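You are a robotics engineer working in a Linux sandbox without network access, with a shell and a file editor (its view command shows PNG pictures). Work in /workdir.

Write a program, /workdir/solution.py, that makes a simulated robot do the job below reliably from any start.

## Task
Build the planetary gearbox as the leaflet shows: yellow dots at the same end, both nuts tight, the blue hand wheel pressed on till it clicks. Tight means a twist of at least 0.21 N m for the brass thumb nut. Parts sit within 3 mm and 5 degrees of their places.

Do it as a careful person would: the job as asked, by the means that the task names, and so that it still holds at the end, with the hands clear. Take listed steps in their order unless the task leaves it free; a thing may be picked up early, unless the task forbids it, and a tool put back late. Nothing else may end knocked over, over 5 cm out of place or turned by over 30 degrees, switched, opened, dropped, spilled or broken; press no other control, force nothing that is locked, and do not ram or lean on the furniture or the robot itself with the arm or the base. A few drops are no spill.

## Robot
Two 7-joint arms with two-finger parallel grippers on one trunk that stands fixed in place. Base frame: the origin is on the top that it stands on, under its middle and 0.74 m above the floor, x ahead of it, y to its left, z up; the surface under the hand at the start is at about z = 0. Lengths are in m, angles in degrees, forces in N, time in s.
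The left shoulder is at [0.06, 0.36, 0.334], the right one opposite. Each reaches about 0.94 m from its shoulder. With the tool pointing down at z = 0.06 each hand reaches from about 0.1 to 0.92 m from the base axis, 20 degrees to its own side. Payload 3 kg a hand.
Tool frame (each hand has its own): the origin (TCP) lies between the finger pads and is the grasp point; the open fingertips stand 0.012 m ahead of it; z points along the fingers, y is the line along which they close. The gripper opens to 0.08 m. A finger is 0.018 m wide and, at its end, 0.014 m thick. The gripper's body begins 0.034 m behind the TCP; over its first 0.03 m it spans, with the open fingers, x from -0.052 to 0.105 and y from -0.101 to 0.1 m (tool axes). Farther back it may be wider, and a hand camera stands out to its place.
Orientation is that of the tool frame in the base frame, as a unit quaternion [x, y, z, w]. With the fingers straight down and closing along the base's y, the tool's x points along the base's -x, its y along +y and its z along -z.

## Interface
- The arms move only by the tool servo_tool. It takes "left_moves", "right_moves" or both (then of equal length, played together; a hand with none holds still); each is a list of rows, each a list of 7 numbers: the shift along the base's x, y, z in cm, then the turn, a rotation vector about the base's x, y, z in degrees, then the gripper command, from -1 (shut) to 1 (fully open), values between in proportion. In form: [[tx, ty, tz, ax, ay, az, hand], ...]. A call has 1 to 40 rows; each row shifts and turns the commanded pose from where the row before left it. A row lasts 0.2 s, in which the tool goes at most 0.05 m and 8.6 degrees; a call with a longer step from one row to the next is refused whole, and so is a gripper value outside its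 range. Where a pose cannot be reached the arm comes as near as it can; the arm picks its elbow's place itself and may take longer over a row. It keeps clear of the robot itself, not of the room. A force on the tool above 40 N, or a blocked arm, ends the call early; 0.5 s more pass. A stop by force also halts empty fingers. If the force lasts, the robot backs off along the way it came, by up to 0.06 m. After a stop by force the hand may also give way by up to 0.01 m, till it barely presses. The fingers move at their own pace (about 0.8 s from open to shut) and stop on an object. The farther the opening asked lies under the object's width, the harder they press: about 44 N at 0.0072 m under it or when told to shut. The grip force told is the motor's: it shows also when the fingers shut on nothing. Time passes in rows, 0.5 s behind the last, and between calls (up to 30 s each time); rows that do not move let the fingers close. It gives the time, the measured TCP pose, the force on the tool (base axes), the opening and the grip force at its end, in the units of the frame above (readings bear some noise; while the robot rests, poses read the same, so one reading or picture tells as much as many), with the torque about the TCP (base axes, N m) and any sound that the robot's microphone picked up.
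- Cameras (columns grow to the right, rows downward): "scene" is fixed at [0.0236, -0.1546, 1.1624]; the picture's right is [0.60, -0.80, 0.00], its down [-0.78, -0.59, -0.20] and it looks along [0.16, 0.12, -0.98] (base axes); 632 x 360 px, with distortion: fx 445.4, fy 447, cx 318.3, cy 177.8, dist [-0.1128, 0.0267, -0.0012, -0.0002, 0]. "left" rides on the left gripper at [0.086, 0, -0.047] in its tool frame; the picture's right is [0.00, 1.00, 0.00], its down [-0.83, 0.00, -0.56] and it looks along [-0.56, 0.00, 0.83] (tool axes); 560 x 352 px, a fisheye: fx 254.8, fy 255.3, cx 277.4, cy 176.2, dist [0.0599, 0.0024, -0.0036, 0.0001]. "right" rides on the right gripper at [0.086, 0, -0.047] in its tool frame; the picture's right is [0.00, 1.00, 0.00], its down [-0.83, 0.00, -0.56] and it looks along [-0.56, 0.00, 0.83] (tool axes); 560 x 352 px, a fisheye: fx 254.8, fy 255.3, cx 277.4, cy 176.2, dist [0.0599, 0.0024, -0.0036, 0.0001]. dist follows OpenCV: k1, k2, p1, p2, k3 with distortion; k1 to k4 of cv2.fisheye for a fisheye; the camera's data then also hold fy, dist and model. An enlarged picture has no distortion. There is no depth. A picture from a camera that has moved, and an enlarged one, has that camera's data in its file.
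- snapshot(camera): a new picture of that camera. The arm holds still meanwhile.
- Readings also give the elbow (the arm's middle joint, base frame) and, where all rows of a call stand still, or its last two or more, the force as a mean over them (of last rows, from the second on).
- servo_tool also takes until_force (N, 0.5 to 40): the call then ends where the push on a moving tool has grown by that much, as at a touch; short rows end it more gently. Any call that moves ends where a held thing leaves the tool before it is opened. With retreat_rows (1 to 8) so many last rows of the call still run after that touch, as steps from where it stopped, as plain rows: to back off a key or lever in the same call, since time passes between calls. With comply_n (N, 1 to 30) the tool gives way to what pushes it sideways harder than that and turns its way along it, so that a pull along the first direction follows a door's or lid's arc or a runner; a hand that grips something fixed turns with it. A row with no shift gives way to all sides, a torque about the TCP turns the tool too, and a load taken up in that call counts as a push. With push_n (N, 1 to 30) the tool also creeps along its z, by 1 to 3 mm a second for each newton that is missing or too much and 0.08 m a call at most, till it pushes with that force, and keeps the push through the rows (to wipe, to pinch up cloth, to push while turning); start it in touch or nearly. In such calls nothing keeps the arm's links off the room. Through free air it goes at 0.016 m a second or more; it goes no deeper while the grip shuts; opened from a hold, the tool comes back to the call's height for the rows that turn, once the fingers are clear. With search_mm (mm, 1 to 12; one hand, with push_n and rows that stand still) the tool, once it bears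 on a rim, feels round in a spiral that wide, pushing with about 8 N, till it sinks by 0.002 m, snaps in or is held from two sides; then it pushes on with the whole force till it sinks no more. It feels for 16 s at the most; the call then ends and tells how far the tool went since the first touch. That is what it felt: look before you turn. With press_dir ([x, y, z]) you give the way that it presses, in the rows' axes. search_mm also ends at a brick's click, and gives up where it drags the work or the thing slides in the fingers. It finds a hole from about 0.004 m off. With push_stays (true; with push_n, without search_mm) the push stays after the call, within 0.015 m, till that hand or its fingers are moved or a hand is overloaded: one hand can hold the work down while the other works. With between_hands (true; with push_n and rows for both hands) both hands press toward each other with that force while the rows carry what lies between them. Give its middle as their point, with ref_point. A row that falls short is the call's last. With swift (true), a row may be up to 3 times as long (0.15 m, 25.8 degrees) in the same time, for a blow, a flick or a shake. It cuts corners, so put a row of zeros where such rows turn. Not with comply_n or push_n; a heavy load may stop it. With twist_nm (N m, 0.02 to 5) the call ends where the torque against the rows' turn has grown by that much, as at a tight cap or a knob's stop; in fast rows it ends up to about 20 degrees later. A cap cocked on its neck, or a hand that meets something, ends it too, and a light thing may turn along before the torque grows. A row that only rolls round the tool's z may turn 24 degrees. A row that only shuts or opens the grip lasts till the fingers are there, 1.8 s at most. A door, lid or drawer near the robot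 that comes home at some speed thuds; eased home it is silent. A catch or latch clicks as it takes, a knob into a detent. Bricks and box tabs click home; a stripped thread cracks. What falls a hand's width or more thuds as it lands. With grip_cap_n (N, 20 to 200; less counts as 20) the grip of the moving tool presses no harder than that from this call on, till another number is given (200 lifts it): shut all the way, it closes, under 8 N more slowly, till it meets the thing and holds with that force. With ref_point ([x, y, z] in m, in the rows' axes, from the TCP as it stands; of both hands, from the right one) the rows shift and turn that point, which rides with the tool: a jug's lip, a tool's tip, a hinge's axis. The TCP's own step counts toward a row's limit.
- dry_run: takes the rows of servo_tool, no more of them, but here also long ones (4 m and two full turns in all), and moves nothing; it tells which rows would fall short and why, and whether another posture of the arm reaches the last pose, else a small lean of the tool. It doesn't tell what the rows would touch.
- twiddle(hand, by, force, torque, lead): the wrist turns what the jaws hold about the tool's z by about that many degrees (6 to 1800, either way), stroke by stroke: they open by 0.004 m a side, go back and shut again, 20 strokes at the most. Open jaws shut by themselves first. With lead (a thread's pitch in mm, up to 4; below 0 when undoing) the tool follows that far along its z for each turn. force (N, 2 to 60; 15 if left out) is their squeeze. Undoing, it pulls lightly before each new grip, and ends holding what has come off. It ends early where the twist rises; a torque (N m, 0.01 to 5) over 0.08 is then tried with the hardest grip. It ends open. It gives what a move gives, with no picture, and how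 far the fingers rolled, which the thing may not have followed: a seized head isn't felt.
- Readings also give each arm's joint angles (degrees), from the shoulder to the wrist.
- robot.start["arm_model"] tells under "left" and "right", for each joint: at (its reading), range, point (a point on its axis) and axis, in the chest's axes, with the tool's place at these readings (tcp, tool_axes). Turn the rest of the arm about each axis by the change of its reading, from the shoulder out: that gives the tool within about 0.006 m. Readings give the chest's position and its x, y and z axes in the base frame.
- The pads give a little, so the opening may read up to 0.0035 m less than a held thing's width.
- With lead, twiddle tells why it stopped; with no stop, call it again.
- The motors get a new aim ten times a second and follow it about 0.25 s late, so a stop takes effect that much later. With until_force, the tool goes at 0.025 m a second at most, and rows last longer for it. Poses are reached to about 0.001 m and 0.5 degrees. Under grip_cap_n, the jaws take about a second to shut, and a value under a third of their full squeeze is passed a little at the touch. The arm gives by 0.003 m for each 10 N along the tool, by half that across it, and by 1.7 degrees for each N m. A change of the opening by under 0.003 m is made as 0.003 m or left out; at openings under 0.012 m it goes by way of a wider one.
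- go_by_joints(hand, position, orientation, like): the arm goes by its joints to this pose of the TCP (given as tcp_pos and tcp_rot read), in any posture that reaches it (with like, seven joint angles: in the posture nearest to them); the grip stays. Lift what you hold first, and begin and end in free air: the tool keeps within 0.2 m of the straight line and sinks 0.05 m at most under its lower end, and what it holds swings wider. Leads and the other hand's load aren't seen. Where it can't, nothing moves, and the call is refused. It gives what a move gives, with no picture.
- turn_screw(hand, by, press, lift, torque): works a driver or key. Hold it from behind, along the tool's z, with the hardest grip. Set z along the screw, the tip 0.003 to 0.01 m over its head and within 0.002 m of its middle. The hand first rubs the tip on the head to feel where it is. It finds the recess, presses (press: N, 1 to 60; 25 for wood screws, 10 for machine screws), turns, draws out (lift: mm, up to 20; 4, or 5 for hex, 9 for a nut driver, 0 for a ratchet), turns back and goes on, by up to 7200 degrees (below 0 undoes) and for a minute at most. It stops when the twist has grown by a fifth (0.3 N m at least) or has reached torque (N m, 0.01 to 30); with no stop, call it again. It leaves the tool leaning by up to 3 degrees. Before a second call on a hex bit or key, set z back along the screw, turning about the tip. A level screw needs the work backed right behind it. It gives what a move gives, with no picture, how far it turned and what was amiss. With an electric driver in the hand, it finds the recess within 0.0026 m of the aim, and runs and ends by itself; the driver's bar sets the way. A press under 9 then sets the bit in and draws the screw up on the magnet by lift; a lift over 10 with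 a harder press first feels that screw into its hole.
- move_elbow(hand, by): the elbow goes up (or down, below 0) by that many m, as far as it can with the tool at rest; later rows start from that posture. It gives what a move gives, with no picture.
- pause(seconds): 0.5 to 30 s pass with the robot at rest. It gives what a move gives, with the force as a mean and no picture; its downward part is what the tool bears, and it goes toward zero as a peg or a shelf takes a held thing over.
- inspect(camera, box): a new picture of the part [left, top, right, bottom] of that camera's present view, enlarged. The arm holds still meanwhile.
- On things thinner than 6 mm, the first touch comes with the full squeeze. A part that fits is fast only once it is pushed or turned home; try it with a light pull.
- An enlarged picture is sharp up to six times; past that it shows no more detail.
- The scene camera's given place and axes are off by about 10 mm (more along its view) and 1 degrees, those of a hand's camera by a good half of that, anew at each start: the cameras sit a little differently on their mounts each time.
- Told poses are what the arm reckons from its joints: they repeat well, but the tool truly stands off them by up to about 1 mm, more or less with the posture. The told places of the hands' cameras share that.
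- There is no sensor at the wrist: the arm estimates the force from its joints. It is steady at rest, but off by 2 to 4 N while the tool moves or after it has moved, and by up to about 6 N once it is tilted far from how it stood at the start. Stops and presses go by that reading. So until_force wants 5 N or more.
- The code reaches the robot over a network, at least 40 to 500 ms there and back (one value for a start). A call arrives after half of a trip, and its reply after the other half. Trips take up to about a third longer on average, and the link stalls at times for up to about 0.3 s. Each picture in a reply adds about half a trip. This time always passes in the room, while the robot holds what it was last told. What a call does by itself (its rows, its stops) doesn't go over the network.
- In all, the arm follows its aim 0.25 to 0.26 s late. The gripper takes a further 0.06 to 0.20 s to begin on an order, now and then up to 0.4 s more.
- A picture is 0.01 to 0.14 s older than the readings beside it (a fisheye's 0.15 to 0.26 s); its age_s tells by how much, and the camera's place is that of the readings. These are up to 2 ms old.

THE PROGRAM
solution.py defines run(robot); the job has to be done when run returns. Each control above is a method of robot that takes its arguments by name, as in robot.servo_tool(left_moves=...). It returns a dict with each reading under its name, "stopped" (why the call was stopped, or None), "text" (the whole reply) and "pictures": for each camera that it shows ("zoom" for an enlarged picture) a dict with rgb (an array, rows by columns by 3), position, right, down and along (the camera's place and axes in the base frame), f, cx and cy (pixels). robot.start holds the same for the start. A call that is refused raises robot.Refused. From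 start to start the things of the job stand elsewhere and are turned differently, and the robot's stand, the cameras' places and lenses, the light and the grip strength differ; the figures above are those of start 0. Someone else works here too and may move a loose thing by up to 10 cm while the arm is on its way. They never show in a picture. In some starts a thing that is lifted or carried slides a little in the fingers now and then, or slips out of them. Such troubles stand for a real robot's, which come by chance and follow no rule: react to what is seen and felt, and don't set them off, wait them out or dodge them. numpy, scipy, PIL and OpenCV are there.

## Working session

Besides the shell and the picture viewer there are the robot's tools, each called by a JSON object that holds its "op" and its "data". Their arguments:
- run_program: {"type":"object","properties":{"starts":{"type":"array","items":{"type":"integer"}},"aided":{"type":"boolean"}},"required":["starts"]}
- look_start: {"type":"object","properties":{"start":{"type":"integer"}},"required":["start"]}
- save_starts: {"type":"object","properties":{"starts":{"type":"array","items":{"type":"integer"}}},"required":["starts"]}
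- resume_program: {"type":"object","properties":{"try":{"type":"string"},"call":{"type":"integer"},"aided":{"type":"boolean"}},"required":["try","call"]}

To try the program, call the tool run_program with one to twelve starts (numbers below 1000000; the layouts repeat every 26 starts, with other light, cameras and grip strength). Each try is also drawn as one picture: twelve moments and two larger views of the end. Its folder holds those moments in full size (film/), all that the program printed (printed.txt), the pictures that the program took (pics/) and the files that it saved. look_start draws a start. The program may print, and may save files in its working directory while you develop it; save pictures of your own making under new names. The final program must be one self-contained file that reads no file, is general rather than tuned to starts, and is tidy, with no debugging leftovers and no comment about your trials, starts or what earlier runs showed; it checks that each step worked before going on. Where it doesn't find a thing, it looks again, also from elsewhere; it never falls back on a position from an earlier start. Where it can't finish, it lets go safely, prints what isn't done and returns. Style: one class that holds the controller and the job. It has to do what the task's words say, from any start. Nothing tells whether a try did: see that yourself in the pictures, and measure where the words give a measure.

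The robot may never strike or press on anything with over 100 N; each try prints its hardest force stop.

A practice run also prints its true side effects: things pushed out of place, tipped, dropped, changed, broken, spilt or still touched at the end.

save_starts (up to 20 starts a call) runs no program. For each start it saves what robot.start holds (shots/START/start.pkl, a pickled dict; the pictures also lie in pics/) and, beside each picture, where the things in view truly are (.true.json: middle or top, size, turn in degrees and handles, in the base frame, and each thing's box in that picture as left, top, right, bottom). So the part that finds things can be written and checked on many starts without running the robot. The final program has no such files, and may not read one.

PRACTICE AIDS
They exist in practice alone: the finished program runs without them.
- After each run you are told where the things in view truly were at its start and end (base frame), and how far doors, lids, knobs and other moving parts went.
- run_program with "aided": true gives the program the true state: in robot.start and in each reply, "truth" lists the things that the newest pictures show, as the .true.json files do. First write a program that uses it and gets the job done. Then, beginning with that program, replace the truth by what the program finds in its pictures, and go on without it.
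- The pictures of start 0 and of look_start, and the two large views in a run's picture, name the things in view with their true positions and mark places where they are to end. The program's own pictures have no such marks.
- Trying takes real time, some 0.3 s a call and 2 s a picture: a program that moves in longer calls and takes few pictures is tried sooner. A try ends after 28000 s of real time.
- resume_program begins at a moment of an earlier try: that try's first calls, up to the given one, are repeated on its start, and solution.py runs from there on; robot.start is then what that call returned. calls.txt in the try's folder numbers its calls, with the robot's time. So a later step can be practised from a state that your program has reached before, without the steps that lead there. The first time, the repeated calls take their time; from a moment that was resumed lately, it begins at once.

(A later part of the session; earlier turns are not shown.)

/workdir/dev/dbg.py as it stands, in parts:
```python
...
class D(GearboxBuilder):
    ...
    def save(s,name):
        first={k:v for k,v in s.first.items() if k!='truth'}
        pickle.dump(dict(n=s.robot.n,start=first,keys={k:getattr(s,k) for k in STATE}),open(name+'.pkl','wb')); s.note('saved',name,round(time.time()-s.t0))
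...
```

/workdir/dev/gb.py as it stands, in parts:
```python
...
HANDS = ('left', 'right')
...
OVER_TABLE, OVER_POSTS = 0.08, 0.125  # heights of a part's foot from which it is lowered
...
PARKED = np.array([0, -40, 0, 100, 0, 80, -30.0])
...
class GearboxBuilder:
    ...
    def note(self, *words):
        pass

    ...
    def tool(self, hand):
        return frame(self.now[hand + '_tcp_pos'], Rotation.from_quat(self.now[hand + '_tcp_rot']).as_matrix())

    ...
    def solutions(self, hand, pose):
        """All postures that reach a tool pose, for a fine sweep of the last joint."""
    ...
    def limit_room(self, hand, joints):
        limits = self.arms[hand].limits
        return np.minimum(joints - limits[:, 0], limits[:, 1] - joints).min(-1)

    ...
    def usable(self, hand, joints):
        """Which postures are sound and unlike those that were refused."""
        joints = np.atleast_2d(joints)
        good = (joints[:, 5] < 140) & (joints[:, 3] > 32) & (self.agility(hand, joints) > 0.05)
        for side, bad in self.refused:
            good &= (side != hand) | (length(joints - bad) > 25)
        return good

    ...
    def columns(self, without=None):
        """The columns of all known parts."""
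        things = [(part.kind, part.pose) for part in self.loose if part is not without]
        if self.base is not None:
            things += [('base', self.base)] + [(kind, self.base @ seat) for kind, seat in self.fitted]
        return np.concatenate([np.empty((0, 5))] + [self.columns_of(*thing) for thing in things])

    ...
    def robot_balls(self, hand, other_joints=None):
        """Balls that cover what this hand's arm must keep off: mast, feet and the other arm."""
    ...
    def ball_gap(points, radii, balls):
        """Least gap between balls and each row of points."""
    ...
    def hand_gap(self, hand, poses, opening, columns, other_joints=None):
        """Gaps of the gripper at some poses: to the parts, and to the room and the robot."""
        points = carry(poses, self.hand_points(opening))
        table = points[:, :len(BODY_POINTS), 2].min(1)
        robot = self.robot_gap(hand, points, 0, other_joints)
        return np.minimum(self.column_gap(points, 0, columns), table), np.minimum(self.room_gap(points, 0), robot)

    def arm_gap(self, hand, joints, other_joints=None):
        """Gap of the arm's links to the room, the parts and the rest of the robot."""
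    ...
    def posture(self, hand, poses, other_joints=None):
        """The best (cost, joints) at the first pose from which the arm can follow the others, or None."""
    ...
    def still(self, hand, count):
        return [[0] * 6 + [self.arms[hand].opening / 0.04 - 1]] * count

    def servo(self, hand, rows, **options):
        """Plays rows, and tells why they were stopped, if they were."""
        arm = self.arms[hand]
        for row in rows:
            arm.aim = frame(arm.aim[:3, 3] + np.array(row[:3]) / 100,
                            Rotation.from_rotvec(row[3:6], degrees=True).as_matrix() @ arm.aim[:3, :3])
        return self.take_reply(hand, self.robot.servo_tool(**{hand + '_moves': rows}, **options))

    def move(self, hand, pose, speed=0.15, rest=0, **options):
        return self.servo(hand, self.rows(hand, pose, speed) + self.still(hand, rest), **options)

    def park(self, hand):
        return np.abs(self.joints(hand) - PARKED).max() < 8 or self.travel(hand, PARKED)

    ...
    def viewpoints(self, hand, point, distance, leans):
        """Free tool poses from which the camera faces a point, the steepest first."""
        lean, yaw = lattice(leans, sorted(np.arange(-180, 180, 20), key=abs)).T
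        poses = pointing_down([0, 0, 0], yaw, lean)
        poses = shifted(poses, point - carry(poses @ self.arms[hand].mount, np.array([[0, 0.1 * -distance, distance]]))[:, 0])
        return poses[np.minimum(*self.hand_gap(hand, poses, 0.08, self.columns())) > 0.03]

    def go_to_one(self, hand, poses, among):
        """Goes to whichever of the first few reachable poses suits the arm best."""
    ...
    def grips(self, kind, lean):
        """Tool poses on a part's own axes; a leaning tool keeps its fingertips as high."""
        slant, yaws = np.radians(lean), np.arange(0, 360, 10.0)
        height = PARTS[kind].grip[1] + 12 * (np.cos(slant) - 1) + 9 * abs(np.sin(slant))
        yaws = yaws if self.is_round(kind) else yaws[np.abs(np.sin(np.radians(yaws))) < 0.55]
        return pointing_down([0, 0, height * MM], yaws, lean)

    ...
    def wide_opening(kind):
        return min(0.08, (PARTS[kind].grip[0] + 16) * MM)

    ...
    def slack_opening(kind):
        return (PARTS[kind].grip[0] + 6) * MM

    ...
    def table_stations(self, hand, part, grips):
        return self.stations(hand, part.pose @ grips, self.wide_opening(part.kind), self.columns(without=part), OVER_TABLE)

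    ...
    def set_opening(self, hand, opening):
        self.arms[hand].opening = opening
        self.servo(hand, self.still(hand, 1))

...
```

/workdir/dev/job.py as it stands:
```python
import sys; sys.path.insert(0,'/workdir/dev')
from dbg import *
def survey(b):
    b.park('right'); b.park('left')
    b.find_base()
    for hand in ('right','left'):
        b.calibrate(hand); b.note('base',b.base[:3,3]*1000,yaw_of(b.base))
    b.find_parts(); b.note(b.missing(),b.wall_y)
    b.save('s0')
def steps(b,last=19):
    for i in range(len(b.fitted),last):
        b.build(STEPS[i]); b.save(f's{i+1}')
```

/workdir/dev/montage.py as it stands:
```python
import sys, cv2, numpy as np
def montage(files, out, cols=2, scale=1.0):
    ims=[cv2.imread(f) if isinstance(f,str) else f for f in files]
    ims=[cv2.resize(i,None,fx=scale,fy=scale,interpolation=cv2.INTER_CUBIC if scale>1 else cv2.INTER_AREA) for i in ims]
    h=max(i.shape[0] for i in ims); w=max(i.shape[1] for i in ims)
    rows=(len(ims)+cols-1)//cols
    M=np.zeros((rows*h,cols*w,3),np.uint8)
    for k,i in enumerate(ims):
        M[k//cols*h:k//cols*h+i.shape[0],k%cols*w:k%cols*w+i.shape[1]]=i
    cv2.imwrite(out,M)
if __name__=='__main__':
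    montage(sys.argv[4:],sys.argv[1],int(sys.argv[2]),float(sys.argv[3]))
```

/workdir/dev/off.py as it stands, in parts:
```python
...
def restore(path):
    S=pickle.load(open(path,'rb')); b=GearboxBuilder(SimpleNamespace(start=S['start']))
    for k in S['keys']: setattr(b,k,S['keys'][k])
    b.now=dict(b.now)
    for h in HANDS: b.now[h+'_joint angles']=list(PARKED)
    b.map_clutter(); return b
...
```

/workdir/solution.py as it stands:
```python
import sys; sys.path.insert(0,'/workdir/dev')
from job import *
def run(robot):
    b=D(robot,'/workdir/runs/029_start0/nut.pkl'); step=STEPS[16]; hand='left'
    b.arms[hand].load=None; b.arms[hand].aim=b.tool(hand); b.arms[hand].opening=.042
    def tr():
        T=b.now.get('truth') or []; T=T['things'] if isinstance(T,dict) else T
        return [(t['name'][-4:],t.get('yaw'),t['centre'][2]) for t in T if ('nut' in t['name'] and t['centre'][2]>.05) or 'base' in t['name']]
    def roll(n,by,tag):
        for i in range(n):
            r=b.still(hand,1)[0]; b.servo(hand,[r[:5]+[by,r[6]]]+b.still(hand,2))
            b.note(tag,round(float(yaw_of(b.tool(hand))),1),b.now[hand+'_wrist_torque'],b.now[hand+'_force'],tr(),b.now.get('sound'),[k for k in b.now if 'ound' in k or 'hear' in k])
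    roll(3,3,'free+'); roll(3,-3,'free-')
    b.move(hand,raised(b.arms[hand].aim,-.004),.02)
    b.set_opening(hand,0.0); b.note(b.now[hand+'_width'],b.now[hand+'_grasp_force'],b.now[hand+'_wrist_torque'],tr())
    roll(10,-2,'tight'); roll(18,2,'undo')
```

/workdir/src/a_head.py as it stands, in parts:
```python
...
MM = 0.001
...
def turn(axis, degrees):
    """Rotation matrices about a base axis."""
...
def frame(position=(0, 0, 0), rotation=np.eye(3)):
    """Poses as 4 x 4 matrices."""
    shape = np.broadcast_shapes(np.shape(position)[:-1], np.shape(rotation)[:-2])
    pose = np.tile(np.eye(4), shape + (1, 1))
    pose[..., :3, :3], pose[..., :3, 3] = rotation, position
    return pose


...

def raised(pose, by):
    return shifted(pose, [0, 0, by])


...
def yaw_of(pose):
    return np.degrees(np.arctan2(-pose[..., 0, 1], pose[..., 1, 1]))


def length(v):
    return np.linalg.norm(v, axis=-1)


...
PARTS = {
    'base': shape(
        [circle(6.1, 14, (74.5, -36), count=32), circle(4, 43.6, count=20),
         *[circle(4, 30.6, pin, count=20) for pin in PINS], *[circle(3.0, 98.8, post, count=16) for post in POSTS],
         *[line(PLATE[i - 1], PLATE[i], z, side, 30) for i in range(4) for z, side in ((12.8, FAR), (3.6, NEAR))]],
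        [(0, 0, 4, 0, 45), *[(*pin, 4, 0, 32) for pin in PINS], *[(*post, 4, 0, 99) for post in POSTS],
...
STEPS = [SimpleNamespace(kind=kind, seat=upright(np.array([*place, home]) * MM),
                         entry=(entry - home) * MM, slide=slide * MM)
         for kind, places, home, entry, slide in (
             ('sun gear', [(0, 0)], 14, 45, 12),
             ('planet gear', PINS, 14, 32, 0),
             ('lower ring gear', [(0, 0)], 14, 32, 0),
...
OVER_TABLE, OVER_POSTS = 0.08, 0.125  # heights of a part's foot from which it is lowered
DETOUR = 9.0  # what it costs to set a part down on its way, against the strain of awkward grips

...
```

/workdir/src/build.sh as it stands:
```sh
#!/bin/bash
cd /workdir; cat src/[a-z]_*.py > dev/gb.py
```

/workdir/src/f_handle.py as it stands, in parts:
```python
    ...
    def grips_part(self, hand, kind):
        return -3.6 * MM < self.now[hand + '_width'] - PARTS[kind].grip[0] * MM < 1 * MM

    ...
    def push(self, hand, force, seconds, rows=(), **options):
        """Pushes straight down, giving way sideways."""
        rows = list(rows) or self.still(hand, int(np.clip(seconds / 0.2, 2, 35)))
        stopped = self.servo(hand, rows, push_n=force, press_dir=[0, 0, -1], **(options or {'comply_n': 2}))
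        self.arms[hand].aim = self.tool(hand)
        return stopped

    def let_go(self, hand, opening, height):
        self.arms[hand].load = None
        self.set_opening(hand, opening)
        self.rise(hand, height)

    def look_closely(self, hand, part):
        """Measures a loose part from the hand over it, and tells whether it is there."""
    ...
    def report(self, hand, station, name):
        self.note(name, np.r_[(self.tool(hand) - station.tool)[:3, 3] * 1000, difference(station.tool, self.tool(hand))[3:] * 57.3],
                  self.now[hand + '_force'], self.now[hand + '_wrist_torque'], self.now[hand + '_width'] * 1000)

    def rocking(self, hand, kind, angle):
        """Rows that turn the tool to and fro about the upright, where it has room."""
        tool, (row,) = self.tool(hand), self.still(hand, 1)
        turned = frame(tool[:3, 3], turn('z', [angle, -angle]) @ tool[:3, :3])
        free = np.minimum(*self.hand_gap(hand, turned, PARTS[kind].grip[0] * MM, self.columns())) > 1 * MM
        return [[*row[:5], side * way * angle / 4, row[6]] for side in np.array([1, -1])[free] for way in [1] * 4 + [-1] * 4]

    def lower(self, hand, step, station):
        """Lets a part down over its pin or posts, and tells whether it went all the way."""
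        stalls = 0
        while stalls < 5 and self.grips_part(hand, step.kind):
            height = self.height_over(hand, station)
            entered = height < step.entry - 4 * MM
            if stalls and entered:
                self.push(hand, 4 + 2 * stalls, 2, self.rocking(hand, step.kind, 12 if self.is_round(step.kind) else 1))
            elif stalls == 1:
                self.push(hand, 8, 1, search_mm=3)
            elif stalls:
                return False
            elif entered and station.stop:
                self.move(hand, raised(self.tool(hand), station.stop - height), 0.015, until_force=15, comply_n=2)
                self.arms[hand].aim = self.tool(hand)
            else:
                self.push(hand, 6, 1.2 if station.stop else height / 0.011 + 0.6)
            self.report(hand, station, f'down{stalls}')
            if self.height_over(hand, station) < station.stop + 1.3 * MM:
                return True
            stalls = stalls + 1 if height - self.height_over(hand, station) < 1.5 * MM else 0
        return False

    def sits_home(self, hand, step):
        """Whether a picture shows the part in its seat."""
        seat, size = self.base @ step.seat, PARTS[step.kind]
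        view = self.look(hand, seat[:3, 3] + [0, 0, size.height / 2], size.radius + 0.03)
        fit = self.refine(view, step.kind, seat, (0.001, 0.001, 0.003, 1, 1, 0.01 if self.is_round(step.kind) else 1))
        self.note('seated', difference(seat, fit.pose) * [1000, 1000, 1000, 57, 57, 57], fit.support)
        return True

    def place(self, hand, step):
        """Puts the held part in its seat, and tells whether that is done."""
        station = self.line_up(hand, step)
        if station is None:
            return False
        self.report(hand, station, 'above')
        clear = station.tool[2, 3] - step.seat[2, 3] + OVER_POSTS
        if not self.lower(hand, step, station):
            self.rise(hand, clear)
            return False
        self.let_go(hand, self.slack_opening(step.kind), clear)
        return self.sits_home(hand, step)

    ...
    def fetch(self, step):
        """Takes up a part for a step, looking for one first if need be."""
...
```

```bash
cd /workdir; R=runs/032_start0; cut -c1-170 $R/log.txt
```

```text
[431 828s] free+ -124.2 [-0.17, -0.08, 0.04] [0.4, 1.3, 0.4] [('base', -95.0, 0.049), (' nut', -52.0, 0.087)] None []
[432 829s] free+ -121.3 [-0.04, -0.12, 0.05] [0.1, 0.5, -0.1] [('base', -95.0, 0.049), (' nut', -52.0, 0.087)] None []
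[433 830s] free+ -118.3 [0.0, -0.04, 0.06] [0.4, 0.1, 0.7] [('base', -95.0, 0.049), (' nut', -52.0, 0.087)] None []
[434 831s] free- -121.3 [-0.02, -0.12, 0.1] [0.0, -1.0, 1.7] [('base', -95.0, 0.049), (' nut', -52.0, 0.087)] None []
[435 833s] free- -124.5 [-0.15, 0.08, 0.08] [0.2, 0.6, 1.2] [('base', -95.0, 0.049), (' nut', -52.0, 0.087)] None []
[436 834s] free- -127.3 [-0.28, 0.03, 0.03] [0.0, 1.6, -0.8] [('base', -95.0, 0.049), (' nut', -52.0, 0.087)] None []
[438 836s] 0.03 44.3 [-0.11, -0.04, 0.13] [('base', -95.0, 0.049), (' nut', -52.0, 0.087)]
[439 837s] tight -128.9 [-0.03, 0.06, 0.31] [1.0, -0.5, 0.4] [('base', -95.0, 0.049), (' nut', -54.0, 0.087)] None []
[440 838s] tight -130.8 [-0.31, -0.03, 0.29] [0.2, 0.9, 0.2] [('base', -95.0, 0.049), (' nut', -56.0, 0.087)] None []
[441 839s] tight -132.7 [0.15, 0.34, 0.31] [2.3, -0.6, 0.0] [('base', -95.0, 0.049), (' nut', -57.0, 0.087)] None []
[442 840s] tight -134.8 [0.07, 0.27, 0.39] [1.8, 0.3, -0.3] [('base', -95.0, 0.049), (' nut', -59.0, 0.087)] None []
[443 842s] tight -136.8 [0.04, 0.13, 0.39] [1.7, 1.1, 0.3] [('base', -95.0, 0.049), (' nut', -60.0, 0.087)] None []
[444 843s] tight -138.4 [-0.39, -0.1, 0.35] [0.0, 1.5, -0.4] [('base', -95.0, 0.049), (' nut', -62.0, 0.087)] None []
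[445 844s] tight -140.5 [-0.38, -0.05, 0.47] [0.8, -1.1, 0.1] [('base', -95.0, 0.049), (' nut', -63.0, 0.087)] None []
[446 845s] tight -142.7 [-0.45, -0.11, 0.31] [-0.3, 3.0, 0.8] [('base', -95.0, 0.049), (' nut', -65.0, 0.087)] None []
[447 846s] tight -144.4 [-0.43, -0.06, 0.37] [0.7, 2.2, 1.1] [('base', -95.0, 0.049), (' nut', -66.0, 0.087)] None []
[448 847s] tight -146.5 [0.15, 0.11, 0.52] [1.7, 2.3, 1.4] [('base', -95.0, 0.049), (' nut', -68.0, 0.087)] None []
[449 848s] undo -145.3 [-0.14, 0.05, -0.03] [-0.6, 6.4, 2.4] [('base', -95.0, 0.049), (' nut', -68.0, 0.087)] None []
[450 850s] undo -143.6 [-0.12, 0.07, -0.11] [1.1, 3.4, 2.3] [('base', -95.0, 0.049), (' nut', -68.0, 0.087)] None []
[451 851s] undo -141.9 [0.07, 0.01, -0.11] [1.5, -0.9, 0.7] [('base', -95.0, 0.049), (' nut', -67.0, 0.087)] None []
[452 852s] undo -140.1 [0.18, 0.34, -0.18] [2.8, -0.3, 0.1] [('base', -95.0, 0.049), (' nut', -67.0, 0.087)] None []
[453 853s] undo -137.7 [0.18, 0.11, -0.19] [2.3, -1.4, 0.2] [('base', -95.0, 0.049), (' nut', -65.0, 0.087)] None []
[454 854s] undo -135.6 [0.26, 0.18, -0.12] [1.9, -0.2, 1.7] [('base', -95.0, 0.049), (' nut', -63.0, 0.087)] None []
[455 855s] undo -133.8 [-0.09, 0.05, -0.22] [0.8, 2.2, 2.3] [('base', -95.0, 0.049), (' nut', -61.0, 0.087)] None []
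[456 856s] undo -131.8 [0.06, 0.04, -0.13] [0.5, -1.0, -0.6] [('base', -95.0, 0.049), (' nut', -59.0, 0.087)] None []
[457 858s] undo -129.4 [-0.37, 0.0, -0.12] [1.1, 1.5, -0.3] [('base', -95.0, 0.049), (' nut', -57.0, 0.087)] None []
[458 859s] undo -127.8 [-0.16, 0.09, -0.09] [2.3, -2.8, -0.1] [('base', -95.0, 0.049), (' nut', -55.0, 0.087)] None []
[459 860s] undo -125.7 [-0.05, 0.18, -0.12] [1.4, 1.4, 2.0] [('base', -95.0, 0.049), (' nut', -53.0, 0.087)] None []
[460 861s] undo -123.7 [-0.07, 0.1, -0.11] [1.7, 0.6, 0.6] [('base', -95.0, 0.049), (' nut', -51.0, 0.087)] None []
[461 862s] undo -121.4 [-0.2, -0.05, -0.11] [1.2, -0.2, 0.4] [('base', -95.0, 0.049), (' nut', -49.0, 0.087)] None []
[462 864s] undo -119.5 [-0.26, -0.03, -0.03] [1.2, 2.0, 1.2] [('base', -95.0, 0.049), (' nut', -47.0, 0.087)] None []
[463 865s] undo -117.5 [-0.04, 0.17, 0.08] [1.9, -1.6, 0.8] [('base', -95.0, 0.049), (' nut', -45.0, 0.087)] None []
[464 866s] undo -115.6 [-0.17, -0.03, -0.06] [-1.1, 2.4, 2.8] [('base', -95.0, 0.049), (' nut', -43.0, 0.087)] None []
[465 867s] undo -113.5 [-0.4, -0.12, 0.08] [0.2, 1.7, 0.6] [('base', -95.0, 0.049), (' nut', -41.0, 0.087)] None []
[466 868s] undo -111.5 [-0.38, -0.08, -0.01] [-0.4, 2.5, 2.3] [('base', -95.0, 0.049), (' nut', -39.0, 0.087)] None []
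```

```bash
cd /workdir; python - <<'E'
s=open('solution.py').read()
s=s[:s.index("    roll(3,3")]+'''    b.move(hand,raised(b.arms[hand].aim,-.004),.02)
    b.set_opening(hand,0.0); b.note(b.now[hand+'_width'],b.now[hand+'_grasp_force'],b.now[hand+'_wrist_torque'],tr())
    roll(14,-4,'tight')
    b.move(hand,raised(b.arms[hand].aim,-.004),.02)
    roll(12,-4,'pushed'); b.note(b.now['text'][-300:])
'''
open('solution.py','w').write(s)
E
```

```text
(no output)
```

{"op": "resume_program", "data": {"try": "031_start0", "call": 450, "aided": true}}

```text
start 0: the program ran to its end; ended at 860 s after 29 calls; force stops 0; side effects: pg nut0 is still touched; picture: runs/033_start0/film.png
truly, at the start (base frame, m): gearbox base middle [0.322, -0.176, 0.049], turned -95.0 degrees; sun gear middle [0.148, -0.177, 0.01], turned -163.0 degrees; planet gear middle [0.146, -0.106, 0.01], turned 93.0 degrees; planet gear middle [0.082, 0.112, 0.01], turned 41.0 degrees; planet gear middle [0.113, 0.231, 0.01], turned -78.0 degrees; planet gear middle [0.236, 0.016, 0.01], turned 73.0 degrees; planet gear middle [0.205, 0.101, 0.01], turned -20.0 degrees; planet gear middle [0.285, 0.104, 0.01], turned -113.0 degrees; lower ring gear middle [0.429, 0.053, 0.032], turned -1.0 degrees; upper ring gear middle [0.434, -0.533, 0.027], turned 29.0 degrees; pin bridge middle [0.443, -0.113, 0.013], turned -86.0 degrees; bearing bridge middle [0.447, -0.318, 0.004], turned 105.0 degrees; spacer sleeve middle [0.182, -0.552, 0.013], turned -77.0 degrees; spacer sleeve middle [0.361, -0.369, 0.013], turned 50.0 degrees; spacer sleeve middle [0.203, -0.507, 0.013], turned -124.0 degrees; spacer sleeve middle [0.147, -0.253, 0.013], turned -114.0 degrees
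truly, at the end (base frame, m): gearbox base middle [0.321, -0.177, 0.049], turned -95.0 degrees; planet gear middle [0.318, -0.203, 0.024], turned 127.0 degrees; planet gear middle [0.345, -0.165, 0.056], turned 0.0 degrees; planet gear middle [0.299, -0.161, 0.056], turned -48.0 degrees; planet gear middle [0.345, -0.165, 0.024], turned 151.0 degrees; planet gear middle [0.318, -0.203, 0.056], turned 146.0 degrees; lower ring gear middle [0.321, -0.177, 0.046], turned -7.0 degrees; upper ring gear middle [0.321, -0.177, 0.073], turned 84.0 degrees; pin bridge middle [0.32, -0.18, 0.052], turned -95.0 degrees; bearing bridge middle [0.321, -0.18, 0.076], turned -95.0 degrees; spacer sleeve middle [0.326, -0.115, 0.027], turned -94.0 degrees; spacer sleeve middle [0.314, -0.246, 0.026], turned 76.0 degrees; spacer sleeve middle [0.314, -0.246, 0.059], turned -88.0 degrees; spacer sleeve middle [0.327, -0.115, 0.059], turned 131.0 degrees; ball bearing middle [0.321, -0.177, 0.08], turned -48.0 degrees; brass thumb nut middle [0.314, -0.246, 0.087], turned -74.0 degrees
```

```bash
cd /workdir; R=runs/033_start0; cut -c1-170 $R/log.txt
```

```text
[432 829s] 0.03 44.2 [-0.01, -0.03, 0.14] [('base', -95.0, 0.049), (' nut', -52.0, 0.087)]
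[433 830s] tight -130.7 [-0.14, 0.07, 0.23] [0.7, 0.7, 0.6] [('base', -95.0, 0.049), (' nut', -55.0, 0.087)] None []
[434 831s] tight -135.0 [0.07, 0.15, 0.38] [1.4, 0.7, 0.8] [('base', -95.0, 0.049), (' nut', -59.0, 0.087)] None []
[435 832s] tight -138.7 [-0.22, 0.25, 0.38] [1.6, -0.9, 1.6] [('base', -95.0, 0.049), (' nut', -62.0, 0.087)] None []
[436 834s] tight -142.7 [-0.06, 0.19, 0.49] [1.8, -0.8, 0.9] [('base', -95.0, 0.049), (' nut', -65.0, 0.087)] None []
[437 835s] tight -146.6 [-0.18, 0.03, 0.51] [1.9, -1.8, 1.2] [('base', -95.0, 0.049), (' nut', -68.0, 0.087)] None []
[438 836s] tight -150.3 [0.19, 0.09, 0.56] [-1.1, -0.5, 1.0] [('base', -95.0, 0.049), (' nut', -71.0, 0.087)] None []
[439 837s] tight -154.7 [0.08, 0.07, 0.45] [-2.0, -0.4, 0.3] [('base', -95.0, 0.049), (' nut', -71.0, 0.087)] None []
[440 838s] tight -158.8 [0.27, 0.14, 0.24] [-1.1, 3.1, 0.2] [('base', -95.0, 0.049), (' nut', -71.0, 0.087)] None []
[441 839s] tight -162.9 [-0.32, 0.06, 0.27] [-1.9, 3.0, -0.1] [('base', -95.0, 0.049), (' nut', -72.0, 0.087)] None []
[442 840s] tight -167.0 [-0.36, -0.02, 0.14] [-1.3, 3.3, 0.1] [('base', -95.0, 0.049), (' nut', -72.0, 0.087)] None []
[443 842s] tight -171.1 [-0.21, -0.02, 0.13] [-1.2, 3.7, 1.3] [('base', -95.0, 0.049), (' nut', -72.0, 0.087)] None []
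[444 843s] tight -175.0 [0.11, -0.1, 0.26] [-0.8, 3.7, -0.5] [('base', -95.0, 0.049), (' nut', -72.0, 0.087)] None []
[445 844s] tight -178.6 [0.08, -0.18, 0.4] [-2.4, 5.1, 0.7] [('base', -95.0, 0.049), (' nut', -72.0, 0.087)] None []
[446 845s] tight 177.7 [0.11, -0.07, 0.54] [-1.4, 7.0, 1.3] [('base', -95.0, 0.049), (' nut', -72.0, 0.087)] None []
[448 847s] pushed 173.5 [-0.22, -0.11, 0.35] [-2.1, 9.9, 5.4] [('base', -95.0, 0.049), (' nut', -73.0, 0.087)] None []
[449 848s] pushed 169.2 [-0.04, 0.14, 0.36] [-0.2, 9.1, 6.1] [('base', -95.0, 0.049), (' nut', -73.0, 0.087)] None []
[450 849s] pushed 165.2 [-0.01, -0.07, 0.22] [-0.4, 7.3, 8.3] [('base', -95.0, 0.049), (' nut', -73.0, 0.087)] None []
[451 851s] pushed 160.9 [-0.21, 0.17, 0.22] [2.5, 3.1, 5.7] [('base', -95.0, 0.049), (' nut', -73.0, 0.087)] None []
[452 852s] pushed 156.7 [-0.09, 0.0, 0.11] [1.6, 4.1, 4.1] [('base', -95.0, 0.049), (' nut', -73.0, 0.087)] None []
[453 853s] pushed 153.1 [-0.09, 0.08, 0.24] [1.2, 5.6, 4.3] [('base', -95.0, 0.049), (' nut', -73.0, 0.087)] None []
[454 854s] pushed 149.5 [-0.2, 0.04, 0.23] [4.5, 2.3, 2.5] [('base', -95.0, 0.049), (' nut', -73.0, 0.087)] None []
[455 855s] pushed 145.6 [-0.02, 0.06, 0.53] [1.3, 6.2, 4.9] [('base', -95.0, 0.049), (' nut', -74.0, 0.087)] None []
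[456 856s] pushed 141.6 [-0.11, 0.18, 0.41] [2.2, 1.3, 4.2] [('base', -95.0, 0.049), (' nut', -74.0, 0.087)] None []
[457 858s] pushed 137.2 [-0.17, 0.17, 0.27] [2.2, 0.5, 3.1] [('base', -95.0, 0.049), (' nut', -74.0, 0.087)] None []
[458 859s] pushed 133.1 [-0.13, 0.06, 0.26] [2.3, 1.6, 4.2] [('base', -95.0, 0.049), (' nut', -74.0, 0.087)] None []
[459 860s] pushed 129.0 [0.05, -0.01, 0.34] [1.6, 4.6, 5.6] [('base', -95.0, 0.049), (' nut', -74.0, 0.087)] None []
[459 860s] 528
right_grasp_force: 0.0
right_joint angles: [0.4, -40.0, -0.2, 100.0, -0.1, 79.9, -30.0]
right_elbow: [-0.08, -0.361, 0.629]
left joints allow a turn about the tool's z of: [80.0, -310.0]
chest position: [-0.0, 0.0002, 0.3341]
chest axes: [[1.0, 0.0, 0.0], [0.0, 1.0, -0.0001], [0.0, 0.0001, 1.0]]
```

```bash
cd /workdir
python - <<'E'
def sub(f,a,b):
    s=open(f).read(); assert s.count(a)==1,(f,a,s.count(a)); open(f,'w').write(s.replace(a,b))
sub('src/a_head.py','''def raised(pose, by):''','''def swung(pose, degrees):
    """Poses turned about the upright through their own origin."""
    return frame(pose[:3, 3], turn('z', degrees) @ pose[:3, :3])


def raised(pose, by):''')
sub('src/a_head.py','''DETOUR = 9.0''','''PITCH, THREAD = 1.5 * MM, 9 * MM     # of the posts' thread: its pitch, and how far a nut runs down it
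TIGHT = 0.36  # N m: the 0.21 asked for, and a margin for the error of the wrist's reading
DETOUR = 9.0''')
f='src/f_handle.py'
sub(f,'''        turned = frame(tool[:3, 3], turn('z', [angle, -angle]) @ tool[:3, :3])
        free = np.minimum(*self.hand_gap(hand, turned, PARTS''','''        free = np.minimum(*self.hand_gap(hand, swung(tool, [angle, -angle]), PARTS''')
sub(f,'''    def sits_home(self''','''    def swing(self, hand):
        """How far the open hand can turn about the upright: the most each way, as degrees."""
        ends, opening = [], self.slack_opening('thumb nut')
        for way in (-1, 1):
            angles, joints, end = way * np.arange(4, 200, 4), self.joints(hand), 0
            poses = swung(self.tool(hand), angles)
            gaps = np.minimum(*self.hand_gap(hand, poses, opening, self.columns()))
            for angle, pose, gap in zip(angles, poses, gaps):
                options = self.solutions(hand, pose)
                if gap < 2 * MM or not len(options):
                    break
                steps = length((options - joints) * [1, 1, 1, 1, 1, 1, 0.2])
                joints = options[steps.argmin()]
                if steps.min() > 12 or self.limit_room(hand, joints) < 12 or self.arm_gap(hand, joints)[0] < 0.008:
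                    break
                end = angle
            ends.append(end)
        middle = np.clip(-self.arms[hand].signs[6] * 0, ends[0] + 96, ends[1] - 96) if ends[1] - ends[0] > 192 else np.mean(ends)
        return max(ends[0], middle - 96), min(ends[1], middle + 96)

    def spin(self, hand, yaw, **options):
        """Turns the tool about the upright by some degrees, and tells why it stopped, if it did."""
        (row,), level = self.still(hand, 1), self.arms[hand].aim[2, 2] < -0.9995
        count = int(np.ceil(abs(yaw) / (24 if level else 8))) or 1
        axis = -self.arms[hand].aim[:3, 2] if level else np.array([0, 0, 1.0])
        return self.servo(hand, [[0, 0, 0, *(axis * yaw / count).tolist(), row[6]]] * count, **options)

    def twist(self, hand, yaw):
        """The twist against screwing in that the wrist reads at rest, after a small turn."""
        (row,) = self.still(hand, 1)
        self.servo(hand, [[*row[:5], yaw, row[6]], row, row])
        return self.now[hand + '_wrist_torque'][2]

    def screw_down(self, hand, step, station):
        """Runs a nut down its thread stroke by stroke, and tells whether it ends tight."""
        start, (low, high) = self.tool(hand), self.swing(hand)
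        self.note('swing', low, high)
        angle = turned = 0.0
        while turned < 360 * (THREAD / PITCH + 3) and high - low > 10:
            before = self.tool(hand)
            stopped = self.spin(hand, low - angle, twist_nm=0.2)
            made = (yaw_of(before) - yaw_of(self.tool(hand)) + 20) % 360 - 20
            angle, turned = angle - made, turned + made
            self.report(hand, station, f'stroke {turned:.0f} {self.joints(hand).round()}')
            self.set_opening(hand, self.slack_opening(step.kind))
            self.spin(hand, high - angle)
            angle = high
            depth = min(turned / 360 * PITCH, (start - station.tool)[2, 3])
            self.move(hand, raised(swung(start, angle), -depth))
            if stopped:
                free = np.mean([self.twist(hand, yaw) for yaw in (-1, 1, -1, 1)])
            self.set_opening(hand, 0.0)
            if not self.grips_part(hand, step.kind):
                return False
            if stopped:
                twists = [0, 0]
                while angle > max(low, high - 70) and np.mean(twists[-2:]) < TIGHT:
                    twists.append(self.twist(hand, -3) - free)
                    angle, turned = angle - 3, turned + 3
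                self.note('twists', free, np.array(twists))
                if np.mean(twists[-2:]) >= TIGHT:
                    return True
        return False

    def sits_home(self''')
sub(f,'''        if not self.lower(hand, step, station):
''','''        if step.kind == 'thumb nut':
            station.stop = THREAD
        if not self.lower(hand, step, station):
''')
sub(f,'''        self.let_go(hand, self.slack_opening(step.kind), clear)
        return self.sits_home''','''        if step.kind == 'thumb nut':
            self.note('screwed', self.screw_down(hand, step, station))
        self.let_go(hand, self.slack_opening(step.kind), clear)
        return self.sits_home''')
sub(f,"            elif entered and station.stop:\n","            elif entered and station.stop and step.slide:\n")
sub(f,"                self.push(hand, 6, 1.2 if station.stop else height / 0.011 + 0.6)","                self.push(hand, 6, 1.2 if station.stop and step.slide else (height - station.stop) / 0.011 + 0.6)")
E
bash src/build.sh
cat > solution.py <<'E'
import sys; sys.path.insert(0,'/workdir/dev')
from job import *
def run(robot):
    b=D(robot,'/workdir/runs/029_start0/nut.pkl'); steps(b,18)
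    w=[p for p in b.loose if p.kind=='hand wheel'][0]
    c=w.pose[:3,3]+[0,0,.01]
    b.park('right'); b.arms['left'].opening=.08
    for lean in (34,0,-30):
        b.go_to_one('left',b.viewpoints('left',c,.16,(lean,)),6); b.look_closely('left',w)
    b.fetch(STEPS[18]); b.save('wheel')
E
```

```text
(no output)
```

{"op": "resume_program", "data": {"try": "029_start0", "call": 430, "aided": true}}

```text
start 0: the program crashed; ended at 768 s after 111 calls; force stops 0; side effects: none; picture: runs/034_start0/film.png
truly, at the start (base frame, m): gearbox base middle [0.322, -0.176, 0.049], turned -95.0 degrees; sun gear middle [0.148, -0.177, 0.01], turned -163.0 degrees; planet gear middle [0.146, -0.106, 0.01], turned 93.0 degrees; planet gear middle [0.082, 0.112, 0.01], turned 41.0 degrees; planet gear middle [0.113, 0.231, 0.01], turned -78.0 degrees; planet gear middle [0.236, 0.016, 0.01], turned 73.0 degrees; planet gear middle [0.205, 0.101, 0.01], turned -20.0 degrees; planet gear middle [0.285, 0.104, 0.01], turned -113.0 degrees; lower ring gear middle [0.429, 0.053, 0.032], turned -1.0 degrees; upper ring gear middle [0.434, -0.533, 0.027], turned 29.0 degrees; pin bridge middle [0.443, -0.113, 0.013], turned -86.0 degrees; bearing bridge middle [0.447, -0.318, 0.004], turned 105.0 degrees; spacer sleeve middle [0.182, -0.552, 0.013], turned -77.0 degrees; spacer sleeve middle [0.361, -0.369, 0.013], turned 50.0 degrees; spacer sleeve middle [0.203, -0.507, 0.013], turned -124.0 degrees; spacer sleeve middle [0.147, -0.253, 0.013], turned -114.0 degrees
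truly, at the end (base frame, m): gearbox base middle [0.321, -0.176, 0.049], turned -95.0 degrees; planet gear middle [0.318, -0.203, 0.024], turned 128.0 degrees; planet gear middle [0.318, -0.203, 0.056], turned 146.0 degrees; planet gear middle [0.299, -0.161, 0.024], turned -64.0 degrees; lower ring gear middle [0.321, -0.176, 0.046], turned -7.0 degrees; upper ring gear middle [0.321, -0.176, 0.073], turned 84.0 degrees; pin bridge middle [0.32, -0.18, 0.052], turned -95.0 degrees; bearing bridge middle [0.321, -0.18, 0.076], turned -95.0 degrees; spacer sleeve middle [0.314, -0.246, 0.026], turned 76.0 degrees; spacer sleeve middle [0.315, -0.246, 0.059], turned -88.0 degrees; brass thumb nut middle [0.315, -0.246, 0.087], turned 134.0 degrees; brass thumb nut middle [0.176, -0.436, 0.008], turned 70.0 degrees; gearbox leaflet middle [0.624, -0.19, 0.133], turned -90.0 degrees
Traceback (most recent call last):
  File "solution.py", line 4, in run
    b=D(robot,'/workdir/runs/029_start0/nut.pkl'); steps(b,18)
                                                   ~~~~~^^^^^^
  File "/workdir/dev/job.py", line 12, in steps
    b.build(STEPS[i]); b.save(f's{i+1}')
    ~~~~~~~^^^^^^^^^^
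  File "/workdir/dev/gb.py", line 1485, in build
    self.fetch(step)
    ~~~~~~~~~~^^^^^^
  File "/workdir/dev/gb.py", line 1476, in fetch
    raise Stuck(f'no hand can get at a {step.kind}')
RuntimeError: no hand can get at a thumb nut
```

```bash
cd /workdir; R=runs/034_start0; cut -c1-200 $R/log.txt; tail -5 $R/printed.txt
```

```text
[430 621s] station 0.61 0.0 [ 58.  33.  10. 102.  -7.  46. -23.]
[434 625s] in hand [ 0.26  0.2   0.05 -0.06 -0.16  0.  ] 0.93
[435 625s] base [-0.1   0.14 -0.07 -0.01 -0.   -0.  ] 0.89
[437 626s] above [-0.04  0.1  22.65  0.02 -0.21  0.18] [-0.1, 1.1, 0.1] [-0.32, -0.05, 0.36] 27.0
[438 629s] down0 [0.16 0.   7.65 0.23 0.92 0.02] [0.3, 0.1, -0.1] [-0.06, -0.03, 0.23] 27.0
[438 629s] swing -96.0 96.0
[439 630s] stroke 96 [  41.   41.   29.  100.  -26.   47. -108.] [ 0.46 -0.3   7.45  0.69  0.2  96.08] [2.5, -2.8, -3.5] [-0.41, -0.04, 0.18] 27.0
[444 639s] stroke 288 [  40.   41.   30.  101.  -26.   46. -108.] [-0.04 -0.3   7.75  0.83 -0.72 96.43] [1.4, -0.7, 0.8] [0.19, -0.02, 0.08] 26.2
[449 646s] stroke 481 [  39.   41.   31.  101.  -26.   46. -108.] [-0.04 -0.1   6.85  0.73 -0.99 96.31] [1.1, -1.7, 0.3] [0.22, -0.05, 0.13] 27.0
[454 654s] stroke 673 [  39.   41.   31.  101.  -27.   46. -108.] [-0.44  0.    5.55  0.55 -0.99 96.54] [-0.8, -2.8, 1.0] [0.07, -0.04, 0.08] 26.6
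[459 661s] stroke 866 [  39.   41.   31.  101.  -27.   46. -108.] [-0.94 -0.2   4.85  0.55 -0.99 96.66] [-0.7, -3.0, 0.4] [0.24, 0.02, 0.03] 26.6
[464 669s] stroke 1058 [  39.   42.   31.  101.  -27.   46. -108.] [-1.04 -0.1   4.15  0.64 -0.9  96.43] [-2.7, -0.2, 0.6] [0.06, -0.19, -0.06] 27.0
[469 676s] stroke 1251 [  39.   42.   32.  101.  -28.   46. -108.] [-0.64 -0.1   3.05  0.55 -0.99 96.66] [0.1, -2.0, 0.0] [0.0, 0.1, 0.07] 26.2
[474 685s] stroke 1443 [  39.   42.   32.  100.  -28.   46. -107.] [-0.84 -0.1   2.25  0.83 -0.72 96.66] [0.4, -3.5, 2.3] [0.09, -0.11, 0.09] 27.0
[479 692s] stroke 1635 [  39.   42.   32.  101.  -29.   46. -107.] [-1.34  0.    1.85  0.48 -0.52 96.43] [-1.7, 1.0, 0.8] [0.06, -0.03, 0.04] 26.2
[484 700s] stroke 1827 [  39.   42.   32.  101.  -28.   46. -107.] [-1.54  0.1   0.25  0.83 -0.72 96.54] [-2.4, 0.1, 0.5] [-0.01, 0.05, 0.09] 27.0
[489 707s] stroke 2020 [  37.   43.   33.  101.  -30.   46. -106.] [-2.04  0.3   0.05  0.37 -0.8  96.89] [-2.9, 0.3, 0.9] [-0.08, 0.08, 0.09] 26.6
[494 713s]   stop: stopped in row 6 (left hand): the torque grew by the amount asked; the commanded pose is now th
[494 716s] stroke 2139 [ 48.  39.  21. 101. -18.  43. -40.] [-1.24 -0.7   0.35  0.8  -0.39 23.65] [-0.5, 0.1, 0.3] [-0.2, 0.09, 0.17] 26.6
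[526 752s] twists 0.15 [ 0.    0.   -0.03 -0.05 -0.16 -0.08 -0.13 -0.03 -0.1   0.1  -0.04 -0.14 -0.07  0.02  0.03  0.04  0.04  0.3   0.04  0.22  0.03  0.26  0.27  0.1   0.06  0.14]
[527 752s]   stop: stopped in row 2 (left hand): the torque grew by the amount asked; the commanded pose is now th
[527 754s] stroke 2236 [ 53.  38.  16. 101. -14.  44. -19.] [-0.84  0.6   0.15  0.55  0.91  0.02] [0.0, 2.3, 0.7] [-0.27, -0.11, 0.0] 26.6
[538 766s] twists 0.07 [0.   0.   0.29 0.41 0.41]
[538 766s] screwed True
[541 768s] seated [ 0.07 -0.64 -0.65  0.44 -0.14 -0.  ] 0.77
[541 768s] saved s17 618
    self.fetch(step)
    ~~~~~~~~~~^^^^^^
  File "/workdir/dev/gb.py", line 1476, in fetch
    raise Stuck(f'no hand can get at a {step.kind}')
RuntimeError: no hand can get at a thumb nut
```

```bash
cd /workdir; cat > dev/why.py <<'E'
import sys; sys.path.insert(0,'/workdir/dev')
from off import *
def why(b,hand,tools,opening,columns,rise):
    parts,room=b.hand_gap(hand,tools,opening,columns,PARKED)
    room=np.minimum(room,b.hand_gap(hand,raised(tools,rise),opening,columns,PARKED)[1]); out=''
    for k,t in enumerate(tools):
        if parts[k]<=.0012: out+='p'; continue
        if room[k]<=.003: out+='r'; continue
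        c='.'
        for p in (t,raised(t,rise)):
            q=b.solutions(hand,p)
            if not len(q): c='i'; break
            u=b.usable(hand,q)
            if not u.any(): c='u' if ((q[:,5]<140)&(q[:,3]>32)).any() else 'U'; break
            if b.arm_gap(hand,q[u],PARKED).max()<=.008: c='a'; break
        if c=='.' : c='#' if b.posture(hand,[raised(t,rise),t],PARKED) else 'c'
        out+=c
    return out
def table(b,part,leans=(0,15,30,45,-15,-30)):
    for hand in HANDS:
        for lean in leans: print(f'{hand:5} {lean:3}',why(b,hand,part.pose@b.grips(part.kind,lean),b.wide_opening(part.kind),b.columns(without=part),OVER_TABLE))
def seat(b,step,leans=(0,15,30,45,-15,-30)):
    for hand in HANDS:
        for lean in leans: print(f'{hand:5} {lean:3}',why(b,hand,raised(b.base@step.seat@b.grips(step.kind,lean),step.slide),b.slack_opening(step.kind),b.columns(),OVER_POSTS-step.seat[2,3]-step.slide))
E
OMP_NUM_THREADS=1 python - <<'E'
import sys; sys.path.insert(0,'/workdir/dev')
from why import *
b=restore('runs/034_start0/s17.pkl'); print([(p.kind,p.pose[:2,3]) for p in b.loose],b.wall_y); print(b.arms['right'].limits.T)
table(b,[p for p in b.loose if 'nut' in p.kind][0])
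E
```

```text
[('hand wheel', array([ 0.32, -0.04])), ('thumb nut', array([ 0.18, -0.44]))] -0.725
[[-164.  -99. -164.    6. -164.  -33. -209.]
 [ 164.   99.  164.  174.  164.  179.  119.]]
left    0 rrrrrrrrrrrrrrrrrrrrrrrrrrrrrrrrrrrr
left   15 rrrrrrrrrrrrrrrrrrrrrrrrrrrrrrrrrrrr
left   30 rrrrrrrrrrrrrrrrrrrrrrrrrrrrrrrrrrrr
left   45 iirrrrrrrrrrrrrrrrrrrrrrrrrriiiiiiii
left  -15 rrrrrrrrrrrrrrrrrrrrrrrrrrrrrrrrrrrr
left  -30 rrrrrrrrrrriiiiiiiiirrrrrrrrrrrrrrrr
right   0 rrrrrrrrrrrrrrrrrrrrrrrrrrrrrrrrrrrr
right  15 rrrrrrrrrrrrrrrrrrrrrrrrrrrrrrrrrrrr
right  30 rrrrrrrrrrrrrrrrrrrrrrrrrrrrrrrrrrrr
right  45 carrrrrrrrrrrrrrrrrrrrrrrrrraac####c
right -15 rrrrrrrrrrrrrrrrrrrrrrrrrrrrrrrrrrrr
right -30 rrrrrrrrrrriiiiiiiiirrrrrrrrrrrrrrrr
```

```bash
cd /workdir; OMP_NUM_THREADS=1 python - <<'E'
import sys; sys.path.insert(0,'/workdir/dev')
from why import *
b=restore('runs/034_start0/s17.pkl')
def rg(hand,points,radii,oj=None):
    return b.ball_gap(points,radii,b.robot_balls(hand,oj))
b.robot_gap=rg
p=[p for p in b.loose if 'nut' in p.kind][0]
table(b,p)
for hand in HANDS:
  for lean in (0,15,30):
    st=b.table_stations(hand,p,b.grips(p.kind,lean))
    for k in list(st)[::2]: print(hand,lean,k*10,round(st[k].cost,1),st[k].joints.round())
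E
ls runs/*/ -d | tail -14; grep -l "dry_run" runs/*/calls.txt | head
```

```text
left    0 iirrrrrrrriiiiiiiiiirrrrrrrriirrrrrr
left   15 iiurrrrrrrraaaaauuirrrrrrrriiiirrrrr
left   30 iiu#rrrrrrrrrrrrrrrrrrrrrrriiiiiiiii
left   45 iii#rrrrrrrrrrrrrrrrrrrrrriiiiiiiiii
left  -15 rrrrrrrrriiiiiiiiiiiurrrrrrrrrrrrrrr
left  -30 rrrrrrrrriiiiiiiiiiiu#rrrrrrrrrrrrrr
right   0 uurrrrrrrruuuuuuuuuurrrrrrrruurrrrrr
right  15 c##rrrrrrrriiiiiiiirrrrrrrr##ccrrrrr
right  30 iiiirrrrrrrrrrrrrrrrrrrrrrriiiiiiiii
right  45 caaarrrrrrrrrrrrrrrrrrrrrraaaac####c
right -15 rrrrrrrrr##cccccccc##rrrrrrrrrrrrrrr
right -30 rrrrrrrrriiiiiiiiiiii#rrrrrrrrrrrrrr
left 30 30 5.5 [ 47.  78.  57.  59. -31.  54. 113.]
right 15 10 3.2 [ -27.    6.   13.  164.  162.  -25. -187.]
right 15 270 5.4 [ -52.    5.   -7.  166. -159.  -24. -169.]
runs/021_start0/
runs/022_start0/
runs/023_start0/
runs/024_start0/
runs/025_start0/
runs/026_start0/
runs/027_start0/
runs/028_start0/
runs/029_start0/
runs/030_start0/
runs/031_start0/
runs/032_start0/
runs/033_start0/
runs/034_start0/
runs/008_start0/calls.txt
runs/022_start0/calls.txt
runs/024_start0/calls.txt
runs/025_start0/calls.txt
runs/028_start0/calls.txt
runs/029_start0/calls.txt
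runs/030_start0/calls.txt
runs/031_start0/calls.txt
runs/032_start0/calls.txt
runs/033_start0/calls.txt
```

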